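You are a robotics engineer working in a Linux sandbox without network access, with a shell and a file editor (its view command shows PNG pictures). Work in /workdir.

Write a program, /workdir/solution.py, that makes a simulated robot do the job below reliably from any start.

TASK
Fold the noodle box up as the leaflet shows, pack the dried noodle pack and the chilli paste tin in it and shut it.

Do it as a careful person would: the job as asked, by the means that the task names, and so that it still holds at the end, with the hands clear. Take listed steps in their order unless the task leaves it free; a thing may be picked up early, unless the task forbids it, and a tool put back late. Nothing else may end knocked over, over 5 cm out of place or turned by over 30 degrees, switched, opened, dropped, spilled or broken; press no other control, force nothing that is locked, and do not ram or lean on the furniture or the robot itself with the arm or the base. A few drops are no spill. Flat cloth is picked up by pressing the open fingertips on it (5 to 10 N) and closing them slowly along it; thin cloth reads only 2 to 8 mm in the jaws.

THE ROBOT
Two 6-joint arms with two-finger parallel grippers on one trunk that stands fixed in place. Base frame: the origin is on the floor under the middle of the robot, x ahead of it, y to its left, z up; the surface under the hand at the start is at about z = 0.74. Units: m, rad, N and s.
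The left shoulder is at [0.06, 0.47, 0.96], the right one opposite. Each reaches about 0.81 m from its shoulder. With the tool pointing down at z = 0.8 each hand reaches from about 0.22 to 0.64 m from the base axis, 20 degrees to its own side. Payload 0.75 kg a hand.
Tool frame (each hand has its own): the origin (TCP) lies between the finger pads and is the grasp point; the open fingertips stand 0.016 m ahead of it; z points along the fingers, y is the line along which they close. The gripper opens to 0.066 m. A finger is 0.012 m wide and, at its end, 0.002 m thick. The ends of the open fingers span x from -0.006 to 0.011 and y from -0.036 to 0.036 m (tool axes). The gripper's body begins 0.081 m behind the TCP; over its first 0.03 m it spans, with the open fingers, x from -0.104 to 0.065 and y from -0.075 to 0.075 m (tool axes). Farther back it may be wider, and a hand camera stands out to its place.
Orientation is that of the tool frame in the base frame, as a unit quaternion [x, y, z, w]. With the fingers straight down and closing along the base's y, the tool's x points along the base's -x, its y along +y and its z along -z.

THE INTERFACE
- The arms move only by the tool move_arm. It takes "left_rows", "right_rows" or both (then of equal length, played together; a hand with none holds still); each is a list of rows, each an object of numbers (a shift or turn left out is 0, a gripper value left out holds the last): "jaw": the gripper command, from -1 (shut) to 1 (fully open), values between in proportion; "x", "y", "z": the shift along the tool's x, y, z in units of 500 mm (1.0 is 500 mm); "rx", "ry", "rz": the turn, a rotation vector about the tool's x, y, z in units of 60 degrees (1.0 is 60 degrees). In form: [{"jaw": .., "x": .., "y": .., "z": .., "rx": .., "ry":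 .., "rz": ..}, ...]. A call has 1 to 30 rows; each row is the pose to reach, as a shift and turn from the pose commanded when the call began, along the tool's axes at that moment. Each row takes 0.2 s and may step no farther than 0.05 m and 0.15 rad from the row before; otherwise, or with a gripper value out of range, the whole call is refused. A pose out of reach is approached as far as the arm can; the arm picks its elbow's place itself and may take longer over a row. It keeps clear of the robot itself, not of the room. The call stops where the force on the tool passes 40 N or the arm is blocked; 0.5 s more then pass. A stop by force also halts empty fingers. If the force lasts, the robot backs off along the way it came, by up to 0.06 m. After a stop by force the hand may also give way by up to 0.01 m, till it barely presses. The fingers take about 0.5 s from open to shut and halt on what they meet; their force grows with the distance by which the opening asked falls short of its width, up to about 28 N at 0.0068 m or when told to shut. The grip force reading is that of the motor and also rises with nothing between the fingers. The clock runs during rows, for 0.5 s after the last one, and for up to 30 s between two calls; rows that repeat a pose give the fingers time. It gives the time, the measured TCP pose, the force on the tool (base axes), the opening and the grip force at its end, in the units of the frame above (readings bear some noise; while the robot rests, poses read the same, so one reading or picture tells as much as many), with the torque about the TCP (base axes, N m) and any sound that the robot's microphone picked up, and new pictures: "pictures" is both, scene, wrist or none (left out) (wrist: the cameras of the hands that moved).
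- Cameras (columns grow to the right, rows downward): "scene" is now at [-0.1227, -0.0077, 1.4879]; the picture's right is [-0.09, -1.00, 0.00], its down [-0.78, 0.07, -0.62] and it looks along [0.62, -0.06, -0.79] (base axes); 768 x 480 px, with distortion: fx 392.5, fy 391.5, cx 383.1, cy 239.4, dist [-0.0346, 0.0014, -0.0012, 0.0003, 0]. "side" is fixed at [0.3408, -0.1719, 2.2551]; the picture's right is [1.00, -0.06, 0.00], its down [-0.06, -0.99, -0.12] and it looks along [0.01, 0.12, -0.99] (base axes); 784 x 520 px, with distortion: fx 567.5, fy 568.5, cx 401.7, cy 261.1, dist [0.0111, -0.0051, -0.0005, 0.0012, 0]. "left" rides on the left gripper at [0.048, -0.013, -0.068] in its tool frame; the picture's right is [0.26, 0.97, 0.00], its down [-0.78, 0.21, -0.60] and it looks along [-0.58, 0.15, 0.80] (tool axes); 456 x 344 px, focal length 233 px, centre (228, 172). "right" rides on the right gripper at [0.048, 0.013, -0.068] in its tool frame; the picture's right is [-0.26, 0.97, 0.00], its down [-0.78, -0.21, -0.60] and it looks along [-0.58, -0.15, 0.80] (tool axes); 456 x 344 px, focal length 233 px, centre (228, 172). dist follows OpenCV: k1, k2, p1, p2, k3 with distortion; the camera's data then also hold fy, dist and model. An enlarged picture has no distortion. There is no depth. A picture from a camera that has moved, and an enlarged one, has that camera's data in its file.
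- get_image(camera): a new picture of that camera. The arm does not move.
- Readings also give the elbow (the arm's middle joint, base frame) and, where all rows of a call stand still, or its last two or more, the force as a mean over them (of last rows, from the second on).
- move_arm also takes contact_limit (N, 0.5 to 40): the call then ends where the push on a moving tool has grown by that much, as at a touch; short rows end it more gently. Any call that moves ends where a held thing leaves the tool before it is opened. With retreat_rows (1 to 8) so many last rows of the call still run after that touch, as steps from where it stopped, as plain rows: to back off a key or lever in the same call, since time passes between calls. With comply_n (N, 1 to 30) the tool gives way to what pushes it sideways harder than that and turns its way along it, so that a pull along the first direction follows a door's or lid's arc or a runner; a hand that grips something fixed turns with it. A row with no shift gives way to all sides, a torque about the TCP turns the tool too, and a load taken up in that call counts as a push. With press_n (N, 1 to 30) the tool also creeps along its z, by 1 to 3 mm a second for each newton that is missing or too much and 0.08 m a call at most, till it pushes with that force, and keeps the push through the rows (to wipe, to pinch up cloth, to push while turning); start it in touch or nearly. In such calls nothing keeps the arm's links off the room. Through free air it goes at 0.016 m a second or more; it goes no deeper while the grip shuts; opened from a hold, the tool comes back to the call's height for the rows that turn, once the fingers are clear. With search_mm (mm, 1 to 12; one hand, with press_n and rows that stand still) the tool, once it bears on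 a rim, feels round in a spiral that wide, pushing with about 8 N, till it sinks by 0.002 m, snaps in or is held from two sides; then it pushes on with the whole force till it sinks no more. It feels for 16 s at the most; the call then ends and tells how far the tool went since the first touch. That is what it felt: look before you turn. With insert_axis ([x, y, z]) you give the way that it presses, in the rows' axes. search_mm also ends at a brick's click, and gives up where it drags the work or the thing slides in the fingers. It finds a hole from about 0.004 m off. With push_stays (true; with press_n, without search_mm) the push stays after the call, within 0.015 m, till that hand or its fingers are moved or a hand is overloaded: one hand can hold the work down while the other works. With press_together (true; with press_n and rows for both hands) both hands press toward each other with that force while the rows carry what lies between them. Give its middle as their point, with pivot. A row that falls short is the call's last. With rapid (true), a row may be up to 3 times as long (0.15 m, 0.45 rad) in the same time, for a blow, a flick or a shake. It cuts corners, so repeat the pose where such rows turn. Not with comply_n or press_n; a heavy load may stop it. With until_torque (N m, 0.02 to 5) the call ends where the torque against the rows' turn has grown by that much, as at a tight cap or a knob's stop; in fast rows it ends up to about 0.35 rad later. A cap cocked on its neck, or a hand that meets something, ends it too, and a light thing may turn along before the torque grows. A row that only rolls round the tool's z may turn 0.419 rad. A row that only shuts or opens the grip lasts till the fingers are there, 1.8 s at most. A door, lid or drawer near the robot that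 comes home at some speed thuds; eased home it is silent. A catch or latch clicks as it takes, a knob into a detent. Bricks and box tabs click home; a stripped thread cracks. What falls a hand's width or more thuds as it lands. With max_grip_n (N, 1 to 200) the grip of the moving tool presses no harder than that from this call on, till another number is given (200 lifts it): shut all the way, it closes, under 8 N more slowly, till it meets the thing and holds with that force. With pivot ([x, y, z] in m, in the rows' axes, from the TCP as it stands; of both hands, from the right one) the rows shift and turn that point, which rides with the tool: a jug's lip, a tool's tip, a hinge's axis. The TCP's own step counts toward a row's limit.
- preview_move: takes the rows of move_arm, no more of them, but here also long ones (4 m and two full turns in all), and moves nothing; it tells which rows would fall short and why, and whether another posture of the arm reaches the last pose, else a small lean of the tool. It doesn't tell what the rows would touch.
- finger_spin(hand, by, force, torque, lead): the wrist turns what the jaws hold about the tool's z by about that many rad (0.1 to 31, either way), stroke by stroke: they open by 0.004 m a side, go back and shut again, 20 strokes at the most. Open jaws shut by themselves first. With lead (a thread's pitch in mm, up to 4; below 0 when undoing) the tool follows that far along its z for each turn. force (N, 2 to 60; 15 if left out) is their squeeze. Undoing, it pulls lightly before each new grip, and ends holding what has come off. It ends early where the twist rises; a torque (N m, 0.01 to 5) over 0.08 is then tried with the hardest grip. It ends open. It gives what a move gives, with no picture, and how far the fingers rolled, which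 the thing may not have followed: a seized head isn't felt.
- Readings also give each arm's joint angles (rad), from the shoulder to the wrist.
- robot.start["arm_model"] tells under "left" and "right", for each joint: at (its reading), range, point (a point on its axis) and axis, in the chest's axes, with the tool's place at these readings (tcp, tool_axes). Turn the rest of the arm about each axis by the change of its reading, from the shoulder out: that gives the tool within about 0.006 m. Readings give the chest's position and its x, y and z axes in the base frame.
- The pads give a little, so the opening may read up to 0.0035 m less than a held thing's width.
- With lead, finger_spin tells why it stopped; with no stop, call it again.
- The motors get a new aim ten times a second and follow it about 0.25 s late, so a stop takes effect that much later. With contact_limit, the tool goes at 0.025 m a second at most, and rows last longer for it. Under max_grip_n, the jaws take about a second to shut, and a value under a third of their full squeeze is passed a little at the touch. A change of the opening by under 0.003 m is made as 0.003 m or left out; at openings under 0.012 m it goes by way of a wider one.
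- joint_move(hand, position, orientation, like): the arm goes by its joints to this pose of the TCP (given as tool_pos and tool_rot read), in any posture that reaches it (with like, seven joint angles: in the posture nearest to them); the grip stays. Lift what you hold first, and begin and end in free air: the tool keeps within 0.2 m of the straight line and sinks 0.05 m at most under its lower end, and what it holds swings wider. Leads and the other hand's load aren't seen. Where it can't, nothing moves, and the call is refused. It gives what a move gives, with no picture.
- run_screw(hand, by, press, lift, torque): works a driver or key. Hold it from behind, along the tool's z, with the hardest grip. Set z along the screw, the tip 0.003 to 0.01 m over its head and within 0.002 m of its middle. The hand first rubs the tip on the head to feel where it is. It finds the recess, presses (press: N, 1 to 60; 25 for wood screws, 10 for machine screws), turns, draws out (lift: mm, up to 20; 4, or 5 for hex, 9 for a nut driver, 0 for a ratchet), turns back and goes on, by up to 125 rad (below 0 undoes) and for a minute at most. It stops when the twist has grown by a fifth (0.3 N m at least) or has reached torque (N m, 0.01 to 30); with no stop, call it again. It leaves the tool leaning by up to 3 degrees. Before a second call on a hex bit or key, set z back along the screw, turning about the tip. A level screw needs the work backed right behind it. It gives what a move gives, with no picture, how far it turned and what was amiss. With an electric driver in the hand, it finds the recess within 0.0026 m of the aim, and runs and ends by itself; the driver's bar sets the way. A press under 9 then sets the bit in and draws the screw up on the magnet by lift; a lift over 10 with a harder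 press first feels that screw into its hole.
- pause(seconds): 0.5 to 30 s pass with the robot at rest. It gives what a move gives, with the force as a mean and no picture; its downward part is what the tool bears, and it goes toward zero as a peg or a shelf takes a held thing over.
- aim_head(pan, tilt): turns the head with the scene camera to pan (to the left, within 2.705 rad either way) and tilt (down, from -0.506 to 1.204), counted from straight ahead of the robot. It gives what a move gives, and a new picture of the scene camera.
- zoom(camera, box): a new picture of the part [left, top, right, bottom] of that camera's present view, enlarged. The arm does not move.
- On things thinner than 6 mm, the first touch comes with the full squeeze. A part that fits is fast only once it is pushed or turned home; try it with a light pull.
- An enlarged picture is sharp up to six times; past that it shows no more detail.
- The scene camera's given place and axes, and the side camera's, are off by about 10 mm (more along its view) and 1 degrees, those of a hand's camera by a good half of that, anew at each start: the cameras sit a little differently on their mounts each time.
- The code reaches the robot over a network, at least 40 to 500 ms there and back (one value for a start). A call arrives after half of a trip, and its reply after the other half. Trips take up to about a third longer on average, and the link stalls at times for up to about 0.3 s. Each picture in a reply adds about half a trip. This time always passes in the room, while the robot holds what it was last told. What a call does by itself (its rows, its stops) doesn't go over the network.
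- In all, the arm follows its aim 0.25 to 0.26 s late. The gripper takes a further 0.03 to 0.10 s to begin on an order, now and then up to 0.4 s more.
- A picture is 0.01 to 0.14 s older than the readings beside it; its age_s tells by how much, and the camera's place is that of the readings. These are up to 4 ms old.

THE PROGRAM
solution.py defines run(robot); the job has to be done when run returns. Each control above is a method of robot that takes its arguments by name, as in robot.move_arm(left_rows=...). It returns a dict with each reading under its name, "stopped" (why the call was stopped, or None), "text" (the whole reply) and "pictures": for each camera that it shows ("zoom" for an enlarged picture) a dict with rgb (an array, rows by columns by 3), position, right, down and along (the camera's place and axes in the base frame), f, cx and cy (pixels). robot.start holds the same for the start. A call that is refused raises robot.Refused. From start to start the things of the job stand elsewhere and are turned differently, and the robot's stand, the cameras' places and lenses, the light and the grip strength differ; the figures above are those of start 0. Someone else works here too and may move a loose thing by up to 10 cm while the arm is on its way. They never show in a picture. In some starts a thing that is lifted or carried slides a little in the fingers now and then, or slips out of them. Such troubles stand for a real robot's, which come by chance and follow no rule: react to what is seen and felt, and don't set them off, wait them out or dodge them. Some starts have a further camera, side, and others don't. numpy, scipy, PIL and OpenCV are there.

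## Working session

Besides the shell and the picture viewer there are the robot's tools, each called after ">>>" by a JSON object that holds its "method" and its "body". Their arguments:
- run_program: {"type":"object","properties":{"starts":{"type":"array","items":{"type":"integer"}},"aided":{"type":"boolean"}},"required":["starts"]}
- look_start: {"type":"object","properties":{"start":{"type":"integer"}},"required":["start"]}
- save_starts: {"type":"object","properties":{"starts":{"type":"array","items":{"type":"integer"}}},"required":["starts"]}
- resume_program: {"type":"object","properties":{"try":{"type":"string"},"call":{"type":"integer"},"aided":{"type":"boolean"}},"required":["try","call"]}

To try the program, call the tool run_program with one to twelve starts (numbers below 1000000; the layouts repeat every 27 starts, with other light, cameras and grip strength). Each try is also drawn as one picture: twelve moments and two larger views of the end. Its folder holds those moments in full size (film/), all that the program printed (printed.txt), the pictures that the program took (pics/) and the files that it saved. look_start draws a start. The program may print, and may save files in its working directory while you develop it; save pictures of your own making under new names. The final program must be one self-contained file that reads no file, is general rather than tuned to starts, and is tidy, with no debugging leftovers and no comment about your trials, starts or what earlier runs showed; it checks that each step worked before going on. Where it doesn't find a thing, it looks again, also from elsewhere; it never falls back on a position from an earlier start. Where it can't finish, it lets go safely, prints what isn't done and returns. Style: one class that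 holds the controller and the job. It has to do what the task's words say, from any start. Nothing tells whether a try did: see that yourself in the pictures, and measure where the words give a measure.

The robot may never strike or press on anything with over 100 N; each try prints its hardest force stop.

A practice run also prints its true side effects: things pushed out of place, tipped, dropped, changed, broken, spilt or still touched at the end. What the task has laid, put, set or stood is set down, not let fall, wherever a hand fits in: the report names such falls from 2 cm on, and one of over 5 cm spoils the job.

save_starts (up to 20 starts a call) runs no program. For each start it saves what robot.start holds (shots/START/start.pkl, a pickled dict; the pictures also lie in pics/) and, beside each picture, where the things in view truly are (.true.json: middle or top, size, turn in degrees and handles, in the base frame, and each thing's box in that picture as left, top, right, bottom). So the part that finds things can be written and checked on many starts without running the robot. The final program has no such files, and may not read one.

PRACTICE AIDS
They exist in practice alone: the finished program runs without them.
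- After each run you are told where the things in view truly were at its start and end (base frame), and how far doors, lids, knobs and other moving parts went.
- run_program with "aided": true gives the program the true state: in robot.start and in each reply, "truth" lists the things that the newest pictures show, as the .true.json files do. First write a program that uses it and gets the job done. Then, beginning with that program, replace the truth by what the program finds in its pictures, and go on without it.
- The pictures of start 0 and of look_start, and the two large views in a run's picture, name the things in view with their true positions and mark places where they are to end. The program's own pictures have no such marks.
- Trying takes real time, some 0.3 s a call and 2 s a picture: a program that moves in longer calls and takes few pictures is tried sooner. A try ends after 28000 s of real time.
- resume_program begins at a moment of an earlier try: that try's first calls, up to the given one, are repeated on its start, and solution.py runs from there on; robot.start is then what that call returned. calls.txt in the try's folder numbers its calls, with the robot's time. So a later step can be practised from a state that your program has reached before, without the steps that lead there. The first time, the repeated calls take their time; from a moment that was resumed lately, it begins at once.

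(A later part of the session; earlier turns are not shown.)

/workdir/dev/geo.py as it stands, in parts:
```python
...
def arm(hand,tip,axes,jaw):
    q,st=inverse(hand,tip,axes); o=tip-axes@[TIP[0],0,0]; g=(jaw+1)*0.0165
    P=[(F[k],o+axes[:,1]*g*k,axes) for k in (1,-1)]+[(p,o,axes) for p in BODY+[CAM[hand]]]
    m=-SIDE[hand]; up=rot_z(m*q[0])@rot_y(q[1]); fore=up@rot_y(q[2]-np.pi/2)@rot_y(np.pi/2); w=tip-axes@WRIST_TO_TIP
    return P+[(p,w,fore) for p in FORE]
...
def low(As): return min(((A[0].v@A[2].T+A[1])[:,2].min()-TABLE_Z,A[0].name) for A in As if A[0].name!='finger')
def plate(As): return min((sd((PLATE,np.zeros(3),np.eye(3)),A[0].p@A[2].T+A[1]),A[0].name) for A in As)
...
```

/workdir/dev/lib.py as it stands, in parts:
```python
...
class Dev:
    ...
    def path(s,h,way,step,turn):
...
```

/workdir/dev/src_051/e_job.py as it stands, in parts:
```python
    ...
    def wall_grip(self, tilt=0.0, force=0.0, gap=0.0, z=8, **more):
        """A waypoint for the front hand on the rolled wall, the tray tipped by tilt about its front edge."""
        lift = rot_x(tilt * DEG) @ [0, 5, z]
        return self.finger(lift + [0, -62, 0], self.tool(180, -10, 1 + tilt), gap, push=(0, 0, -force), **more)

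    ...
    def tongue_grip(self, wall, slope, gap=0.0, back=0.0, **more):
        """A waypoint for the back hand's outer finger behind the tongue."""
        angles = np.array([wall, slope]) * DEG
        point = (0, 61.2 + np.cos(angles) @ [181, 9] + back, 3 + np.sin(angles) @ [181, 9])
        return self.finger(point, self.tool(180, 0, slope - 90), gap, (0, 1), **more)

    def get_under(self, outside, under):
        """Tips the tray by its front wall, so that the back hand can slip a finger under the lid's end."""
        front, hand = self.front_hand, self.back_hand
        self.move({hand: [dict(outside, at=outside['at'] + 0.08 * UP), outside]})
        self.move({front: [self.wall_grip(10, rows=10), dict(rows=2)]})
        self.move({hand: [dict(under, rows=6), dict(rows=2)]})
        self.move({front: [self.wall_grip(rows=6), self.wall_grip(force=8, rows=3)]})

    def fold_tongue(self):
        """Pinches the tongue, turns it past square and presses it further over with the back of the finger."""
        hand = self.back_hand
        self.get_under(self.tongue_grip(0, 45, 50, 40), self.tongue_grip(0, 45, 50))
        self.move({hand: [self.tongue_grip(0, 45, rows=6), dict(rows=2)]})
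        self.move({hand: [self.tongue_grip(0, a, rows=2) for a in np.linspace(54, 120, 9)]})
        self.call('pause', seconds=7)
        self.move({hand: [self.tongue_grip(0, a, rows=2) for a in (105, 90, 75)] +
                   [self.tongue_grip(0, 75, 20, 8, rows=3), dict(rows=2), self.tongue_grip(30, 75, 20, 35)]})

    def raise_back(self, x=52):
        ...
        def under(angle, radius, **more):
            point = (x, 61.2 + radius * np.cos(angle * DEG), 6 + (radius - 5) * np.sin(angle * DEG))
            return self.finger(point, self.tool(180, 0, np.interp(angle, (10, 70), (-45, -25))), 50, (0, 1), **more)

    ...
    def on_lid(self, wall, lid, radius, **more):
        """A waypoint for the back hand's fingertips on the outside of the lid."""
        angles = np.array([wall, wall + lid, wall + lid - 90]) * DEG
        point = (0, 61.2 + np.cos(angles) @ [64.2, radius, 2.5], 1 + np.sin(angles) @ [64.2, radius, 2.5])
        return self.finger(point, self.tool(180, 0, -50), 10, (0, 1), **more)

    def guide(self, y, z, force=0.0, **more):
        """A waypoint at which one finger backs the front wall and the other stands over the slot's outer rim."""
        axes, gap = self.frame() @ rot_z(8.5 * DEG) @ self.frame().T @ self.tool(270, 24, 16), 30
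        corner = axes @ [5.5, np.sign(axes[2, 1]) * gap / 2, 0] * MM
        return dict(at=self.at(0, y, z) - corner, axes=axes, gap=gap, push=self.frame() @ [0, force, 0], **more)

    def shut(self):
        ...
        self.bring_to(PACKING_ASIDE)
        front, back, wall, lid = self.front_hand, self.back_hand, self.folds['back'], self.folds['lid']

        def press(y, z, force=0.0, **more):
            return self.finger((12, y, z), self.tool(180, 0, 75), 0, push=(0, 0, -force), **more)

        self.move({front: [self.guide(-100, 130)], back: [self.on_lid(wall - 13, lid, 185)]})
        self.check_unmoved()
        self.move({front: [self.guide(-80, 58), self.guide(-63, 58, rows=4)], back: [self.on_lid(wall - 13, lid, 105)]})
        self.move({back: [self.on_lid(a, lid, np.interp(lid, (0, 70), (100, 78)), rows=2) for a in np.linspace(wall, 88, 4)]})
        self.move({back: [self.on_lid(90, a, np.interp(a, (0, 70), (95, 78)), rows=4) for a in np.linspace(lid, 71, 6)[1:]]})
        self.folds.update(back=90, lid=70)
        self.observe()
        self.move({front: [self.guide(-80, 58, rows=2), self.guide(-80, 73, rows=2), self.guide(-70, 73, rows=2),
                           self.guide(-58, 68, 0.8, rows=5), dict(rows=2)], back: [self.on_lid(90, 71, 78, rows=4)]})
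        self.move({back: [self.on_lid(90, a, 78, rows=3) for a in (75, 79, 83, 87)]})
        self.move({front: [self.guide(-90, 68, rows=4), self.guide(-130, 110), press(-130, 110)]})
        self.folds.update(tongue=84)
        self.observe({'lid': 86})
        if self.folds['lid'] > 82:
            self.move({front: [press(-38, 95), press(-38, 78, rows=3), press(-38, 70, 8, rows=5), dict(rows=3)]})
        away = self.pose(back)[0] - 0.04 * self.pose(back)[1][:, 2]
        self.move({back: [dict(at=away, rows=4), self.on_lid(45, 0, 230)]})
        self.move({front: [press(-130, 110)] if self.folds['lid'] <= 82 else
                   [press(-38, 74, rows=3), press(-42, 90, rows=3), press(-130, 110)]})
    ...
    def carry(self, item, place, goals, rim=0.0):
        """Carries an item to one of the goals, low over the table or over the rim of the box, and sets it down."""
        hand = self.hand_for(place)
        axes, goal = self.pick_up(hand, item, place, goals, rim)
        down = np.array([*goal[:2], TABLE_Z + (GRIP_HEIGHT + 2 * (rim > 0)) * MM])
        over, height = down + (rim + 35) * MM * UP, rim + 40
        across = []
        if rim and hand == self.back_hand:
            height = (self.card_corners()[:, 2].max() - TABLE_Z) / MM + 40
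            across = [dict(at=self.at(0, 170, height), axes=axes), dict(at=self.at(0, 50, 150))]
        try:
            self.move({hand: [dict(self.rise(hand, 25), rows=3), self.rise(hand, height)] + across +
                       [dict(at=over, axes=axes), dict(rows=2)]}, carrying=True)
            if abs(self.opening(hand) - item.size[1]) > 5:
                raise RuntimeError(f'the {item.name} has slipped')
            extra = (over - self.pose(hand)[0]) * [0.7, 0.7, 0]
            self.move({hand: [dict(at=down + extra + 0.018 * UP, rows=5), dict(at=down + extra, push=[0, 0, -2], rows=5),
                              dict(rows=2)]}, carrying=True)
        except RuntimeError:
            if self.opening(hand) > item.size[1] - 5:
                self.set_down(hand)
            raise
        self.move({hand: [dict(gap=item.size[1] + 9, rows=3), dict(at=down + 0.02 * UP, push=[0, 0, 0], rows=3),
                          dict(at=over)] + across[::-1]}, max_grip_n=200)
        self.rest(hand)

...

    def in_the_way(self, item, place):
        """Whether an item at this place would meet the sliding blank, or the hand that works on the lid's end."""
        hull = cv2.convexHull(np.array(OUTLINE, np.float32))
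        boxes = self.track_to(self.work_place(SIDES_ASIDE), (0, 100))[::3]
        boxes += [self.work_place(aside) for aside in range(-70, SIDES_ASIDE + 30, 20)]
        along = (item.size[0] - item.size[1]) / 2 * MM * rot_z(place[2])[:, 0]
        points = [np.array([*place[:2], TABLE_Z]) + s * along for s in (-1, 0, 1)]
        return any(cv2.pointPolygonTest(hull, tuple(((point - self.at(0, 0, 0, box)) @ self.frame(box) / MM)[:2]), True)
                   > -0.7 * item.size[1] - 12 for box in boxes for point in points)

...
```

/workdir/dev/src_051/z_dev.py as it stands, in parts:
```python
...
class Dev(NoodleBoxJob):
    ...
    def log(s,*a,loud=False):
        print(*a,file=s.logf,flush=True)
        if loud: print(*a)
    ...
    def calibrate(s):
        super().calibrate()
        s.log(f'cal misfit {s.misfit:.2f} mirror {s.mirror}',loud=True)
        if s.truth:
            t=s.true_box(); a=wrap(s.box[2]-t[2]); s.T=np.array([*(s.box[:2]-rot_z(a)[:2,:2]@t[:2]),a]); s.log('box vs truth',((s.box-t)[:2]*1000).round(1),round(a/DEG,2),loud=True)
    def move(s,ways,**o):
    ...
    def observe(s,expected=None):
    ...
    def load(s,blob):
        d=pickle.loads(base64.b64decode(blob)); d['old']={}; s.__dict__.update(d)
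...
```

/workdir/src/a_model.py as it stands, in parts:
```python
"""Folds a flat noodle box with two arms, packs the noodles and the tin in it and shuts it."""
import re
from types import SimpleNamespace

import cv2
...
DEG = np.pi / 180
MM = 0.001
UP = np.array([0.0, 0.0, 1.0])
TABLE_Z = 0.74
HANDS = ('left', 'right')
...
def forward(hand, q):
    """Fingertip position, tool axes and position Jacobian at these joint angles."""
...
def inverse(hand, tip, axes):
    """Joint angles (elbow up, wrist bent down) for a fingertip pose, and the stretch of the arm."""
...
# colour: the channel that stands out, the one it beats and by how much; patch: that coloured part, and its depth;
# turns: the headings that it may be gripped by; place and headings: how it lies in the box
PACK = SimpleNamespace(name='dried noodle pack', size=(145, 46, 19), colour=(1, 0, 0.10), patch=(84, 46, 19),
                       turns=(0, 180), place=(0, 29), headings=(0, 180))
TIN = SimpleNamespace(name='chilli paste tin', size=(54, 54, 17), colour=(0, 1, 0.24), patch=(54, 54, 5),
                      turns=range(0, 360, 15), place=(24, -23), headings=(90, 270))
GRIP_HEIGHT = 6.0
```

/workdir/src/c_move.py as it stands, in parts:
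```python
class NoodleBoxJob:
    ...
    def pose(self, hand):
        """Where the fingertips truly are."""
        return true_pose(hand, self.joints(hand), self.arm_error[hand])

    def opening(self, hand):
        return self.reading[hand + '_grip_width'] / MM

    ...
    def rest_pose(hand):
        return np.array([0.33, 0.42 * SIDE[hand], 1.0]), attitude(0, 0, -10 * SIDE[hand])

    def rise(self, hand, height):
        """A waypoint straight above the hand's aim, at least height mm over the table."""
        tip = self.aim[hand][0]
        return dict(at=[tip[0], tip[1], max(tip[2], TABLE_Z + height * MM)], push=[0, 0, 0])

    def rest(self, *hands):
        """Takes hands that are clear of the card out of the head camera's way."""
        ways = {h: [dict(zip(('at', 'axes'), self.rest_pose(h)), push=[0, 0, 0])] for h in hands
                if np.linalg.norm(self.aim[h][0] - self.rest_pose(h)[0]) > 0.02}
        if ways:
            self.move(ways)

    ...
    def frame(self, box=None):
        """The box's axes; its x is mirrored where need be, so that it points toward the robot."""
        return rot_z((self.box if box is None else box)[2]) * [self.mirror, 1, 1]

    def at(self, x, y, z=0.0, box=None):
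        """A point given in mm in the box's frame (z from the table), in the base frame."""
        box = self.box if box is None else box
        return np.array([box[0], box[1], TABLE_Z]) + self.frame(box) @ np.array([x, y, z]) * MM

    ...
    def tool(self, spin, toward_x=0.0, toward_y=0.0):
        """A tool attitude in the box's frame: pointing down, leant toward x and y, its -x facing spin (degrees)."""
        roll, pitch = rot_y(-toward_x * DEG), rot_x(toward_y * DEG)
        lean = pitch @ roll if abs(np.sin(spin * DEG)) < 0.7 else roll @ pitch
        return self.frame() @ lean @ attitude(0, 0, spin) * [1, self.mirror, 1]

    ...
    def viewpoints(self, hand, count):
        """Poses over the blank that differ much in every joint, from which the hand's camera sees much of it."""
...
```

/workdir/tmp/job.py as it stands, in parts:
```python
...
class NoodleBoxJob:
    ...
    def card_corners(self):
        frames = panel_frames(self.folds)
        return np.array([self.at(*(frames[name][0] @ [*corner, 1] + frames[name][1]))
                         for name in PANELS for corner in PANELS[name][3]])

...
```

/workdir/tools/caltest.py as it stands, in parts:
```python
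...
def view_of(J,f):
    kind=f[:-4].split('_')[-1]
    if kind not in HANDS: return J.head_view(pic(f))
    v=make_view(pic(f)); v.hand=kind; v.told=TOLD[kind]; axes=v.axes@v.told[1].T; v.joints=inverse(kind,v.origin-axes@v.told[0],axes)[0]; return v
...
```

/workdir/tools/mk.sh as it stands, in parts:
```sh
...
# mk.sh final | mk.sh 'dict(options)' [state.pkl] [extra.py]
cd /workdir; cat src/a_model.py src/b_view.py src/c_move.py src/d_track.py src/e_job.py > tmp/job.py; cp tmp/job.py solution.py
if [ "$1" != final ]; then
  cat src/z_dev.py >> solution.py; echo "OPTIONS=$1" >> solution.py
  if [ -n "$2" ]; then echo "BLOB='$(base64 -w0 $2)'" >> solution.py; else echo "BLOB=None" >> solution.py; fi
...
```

```bash
cd /workdir; python3 - <<'EOF'
a=open('src/a_model.py').read()
a=a.replace("""# turns: the headings that it may be gripped by; place and headings: how it lies in the box
""","""# turns: the headings that it may be gripped by; place and headings: how it lies in the box;
# entry: how far behind and above its place it comes down, clear of the walls, before it is slid up to one
""")
a=a.replace("place=(0, 29), headings=(0, 180))","place=(0, 33.5), headings=(0, 180), entry=(-8, 8))")
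a=a.replace("place=(24, -23), headings=(90, 270))","place=(24, -28), headings=(90, 270), entry=(14, 32))")
open('src/a_model.py','w').write(a)
e=open('src/e_job.py').read()
e=e.replace("self.move({front: [self.wall_grip(10, rows=10), dict(rows=2)]})","self.move({front: [self.wall_grip(6.5, rows=8), dict(rows=2)]})")
e=e.replace("self.tool(180, 0, np.interp(angle, (10, 70), (-45, -25))), 50, (0, 1), **more)","self.tool(180, 0, np.interp(angle, (10, 70), (-45, -25))), 60, (0, 1), **more)")
e=e.replace("self.get_under(self.tongue_grip(0, 45, 50, 40), self.tongue_grip(0, 45, 50))","self.get_under(self.tongue_grip(0, 45, 56, 40), self.tongue_grip(0, 45, 56))")
old=e[e.index("        self.move({back: [self.on_lid(a, lid, np.interp(lid"):e.index("        self.move({front: [self.guide(-90, 68, rows=4)")]
new='''        self.move({back: [self.on_lid(min(a - lid, 90), max(a - 90, lid), np.interp(a, (45, 75, 100, 160), (100, 88, 60, 82)),
                                      push=(0, 0, np.interp(a, (110, 160), (0, -2))), rows=3)
                          for a in np.linspace(wall + lid, 160, 11)]})
        self.folds.update(back=90)
        self.observe({'back': 90, 'lid': 69})
        self.move({front: [self.guide(-80, 58, rows=2), self.guide(-80, 73, rows=2), self.guide(-70, 73, rows=2),
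                           self.guide(-58, 68, 0.8, rows=5), dict(rows=2)], back: [dict(rows=4)]})
        self.move({back: [self.on_lid(90, a, 83, push=(0, 0, -3), rows=3) for a in (75, 79, 83, 87)]})
'''
e=e.replace(old,new)
e=e.replace("""        self.folds.update(back=90)
        self.observe({'back': 90, 'lid': 69})""","""        self.observe({'back': 90, 'lid': 69})""")
e=e.replace("back: [self.on_lid(wall - 13, lid, 105)]})","back: [self.on_lid(wall - 13, lid, np.interp(wall + lid, (75, 100), (105, 65)))]})")
old=e[e.index("        over, height = down + (rim + 35)"):e.index("    def in_the_way(")]
new='''        entry = down + self.frame() @ [0, *item.entry] * MM if rim else down + 0.018 * UP
        over, height = np.array([*entry[:2], down[2] + (rim + 30) * MM]), rim + 38
        across = []
        if rim and hand == self.back_hand:
            height = (self.card_corners()[:, 2].max() - TABLE_Z) / MM + 40
            across = [dict(at=self.at(0, 170, height), axes=axes), dict(at=self.at(0, 50, 150))]
        try:
            self.move({hand: [dict(self.rise(hand, 25), rows=3), self.rise(hand, height)] + across +
                       [dict(at=over, axes=axes), dict(rows=2)]}, carrying=True)
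            if abs(self.opening(hand) - item.size[1]) > 5:
                raise RuntimeError(f'the {item.name} has slipped')
            extra = (over - self.pose(hand)[0]) * [0.7, 0.7, 0]
            self.move({hand: [dict(at=entry + extra, rows=6), dict(at=[*(down + extra)[:2], entry[2]], rows=4),
                              dict(at=down + extra, push=[0, 0, -2], rows=6), dict(rows=2)]}, carrying=True)
        except RuntimeError:
            if self.opening(hand) > item.size[1] - 5:
                self.set_down(hand)
            raise
        self.move({hand: [dict(gap=item.size[1] + 9, rows=3), dict(at=down + 0.025 * UP, push=[0, 0, 0], rows=3),
                          dict(at=over)] + across[::-1]}, max_grip_n=200)
        self.rest(hand)

    def set_down(self, hand):
        """Lowers what a hand still holds until it meets whatever is below it."""
        tip = self.pose(hand)[0]
        with suppress(RuntimeError):
            self.move({hand: [dict(at=[tip[0], tip[1], TABLE_Z + GRIP_HEIGHT * MM])]}, carrying=True, contact_limit=12)

'''
e=e.replace(old,new)
open('src/e_job.py','w').write(e)
a=open('src/a_model.py').read()
a=a.replace("import re\n","import re\nfrom contextlib import suppress\n")
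open('src/a_model.py','w').write(a)
z=open('src/z_dev.py').read()
z=z.replace("s.log(f'cal misfit {s.misfit:.2f} mirror {s.mirror}',loud=True)","s.log('cal sizes',s.sizes.round(1),'mirror',s.mirror); s.log(*[(s.arm_error[h]*1000).round(0) for h in HANDS],sep='\\n')")
z=z.replace("s.log('box vs truth',((s.box-t)[:2]*1000).round(1),round(a/DEG,2),loud=True)","s.log('cal',len(s.sizes),s.sizes.max().round(1),'vs truth',((s.box-t)[:2]*1000).round(1),round(a/DEG,2),loud=True)")
open('src/z_dev.py','w').write(z)
EOF
tools/mk.sh 'dict()'; cat > /tmp/t.py <<'EOF'
import sys,glob,json,time; sys.path.insert(0,'/workdir/tools'); sys.path.insert(0,'/workdir/dev')
from caltest import *
import geo
for n in range(27):
    T={t['name']:t for f in glob.glob(f'/workdir/shots/{n}/pics/*.true.json') for t in json.load(open(f))['things']}
    b=T['noodle box']; J=new(); J.box=np.array([*b['centre'][:2],b['yaw']*DEG]); o=f'{n} {J.box.round(2).tolist()}'
    for h in HANDS:
        v=view_of(J,sorted(glob.glob(f'/workdir/runs/051_start0/pics/*_{h}.png'))[1]); J.hand_view=lambda hand:v
        t0=time.time()
        try: P=J.viewpoints(h,12)
        except RuntimeError as e: o+=f' {h} FAIL'; continue
        Q=[inverse(h,*p)[0] for p in [J.rest_pose(h)]+P+[J.rest_pose(h)]]; xm=0; zl=9; pl=9
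        for a,c in zip(Q,Q[1:]):
            for s in np.linspace(0,1,6):
                tip,axes,_=forward(h,a+(c-a)*s); A=geo.arm(h,tip,axes,1); V=np.vstack([x[0].v@x[2].T+x[1] for x in A])
                xm=max(xm,(V[:,0]-0.3*(V[:,2]-TABLE_Z)).max()); zl=min(zl,geo.low(A)[0]); pl=min(pl,geo.plate(A)[0])
        o+=f' {h} sd {np.std(Q[1:-1],0).round(1).tolist()} x{xm:.2f} z{zl:.3f} p{pl:.3f}'
    if n%3==0 or 'FAIL' in o: print(o)
EOF
python3 /tmp/t.py
```

```text
0 [0.35, 0.09, 0.26] left sd [0.4, 0.4, 0.6, 0.8, 0.5, 2.1] x0.51 z0.126 p0.032 right sd [0.3, 0.3, 0.5, 0.8, 0.6, 2.0] x0.45 z0.125 p0.024
3 [0.34, 0.03, -2.55] left sd [0.4, 0.4, 0.6, 0.7, 0.6, 2.0] x0.52 z0.133 p0.032 right sd [0.3, 0.4, 0.6, 0.8, 0.5, 1.9] x0.53 z0.125 p0.024
6 [0.42, -0.04, 2.97] left sd [0.3, 0.3, 0.5, 0.8, 0.4, 2.1] x0.52 z0.138 p0.047 right sd [0.4, 0.4, 0.6, 0.7, 0.5, 2.2] x0.53 z0.121 p0.035
9 [0.46, 0.04, 3.14] left sd [0.4, 0.4, 0.6, 0.7, 0.5, 1.9] x0.52 z0.142 p0.048 right sd [0.3, 0.3, 0.6, 0.8, 0.5, 1.8] x0.53 z0.125 p0.046
12 [0.44, 0.02, 2.71] left sd [0.4, 0.4, 0.5, 0.8, 0.5, 1.9] x0.52 z0.134 p0.046 right sd [0.4, 0.3, 0.6, 0.8, 0.5, 1.9] x0.51 z0.125 p0.041
15 [0.42, 0.04, -2.95] left sd [0.4, 0.4, 0.6, 0.8, 0.5, 2.0] x0.52 z0.134 p0.054 right sd [0.3, 0.3, 0.6, 0.7, 0.5, 2.0] x0.53 z0.142 p0.029
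18 [0.45, 0.02, -2.97] left sd [0.4, 0.3, 0.5, 0.8, 0.4, 1.9] x0.51 z0.140 p0.046 right sd [0.4, 0.3, 0.6, 0.8, 0.5, 1.9] x0.53 z0.125 p0.046
21 [0.48, 0.02, 3.05] left sd [0.3, 0.4, 0.6, 0.8, 0.5, 1.9] x0.49 z0.140 p0.046 right sd [0.4, 0.3, 0.5, 0.7, 0.5, 1.9] x0.50 z0.131 p0.046
24 [0.43, -0.07, 2.95] left sd [0.3, 0.4, 0.5, 0.7, 0.4, 2.3] x0.49 z0.133 p0.046 right sd [0.4, 0.4, 0.6, 0.8, 0.5, 2.0] x0.49 z0.121 p0.035
```

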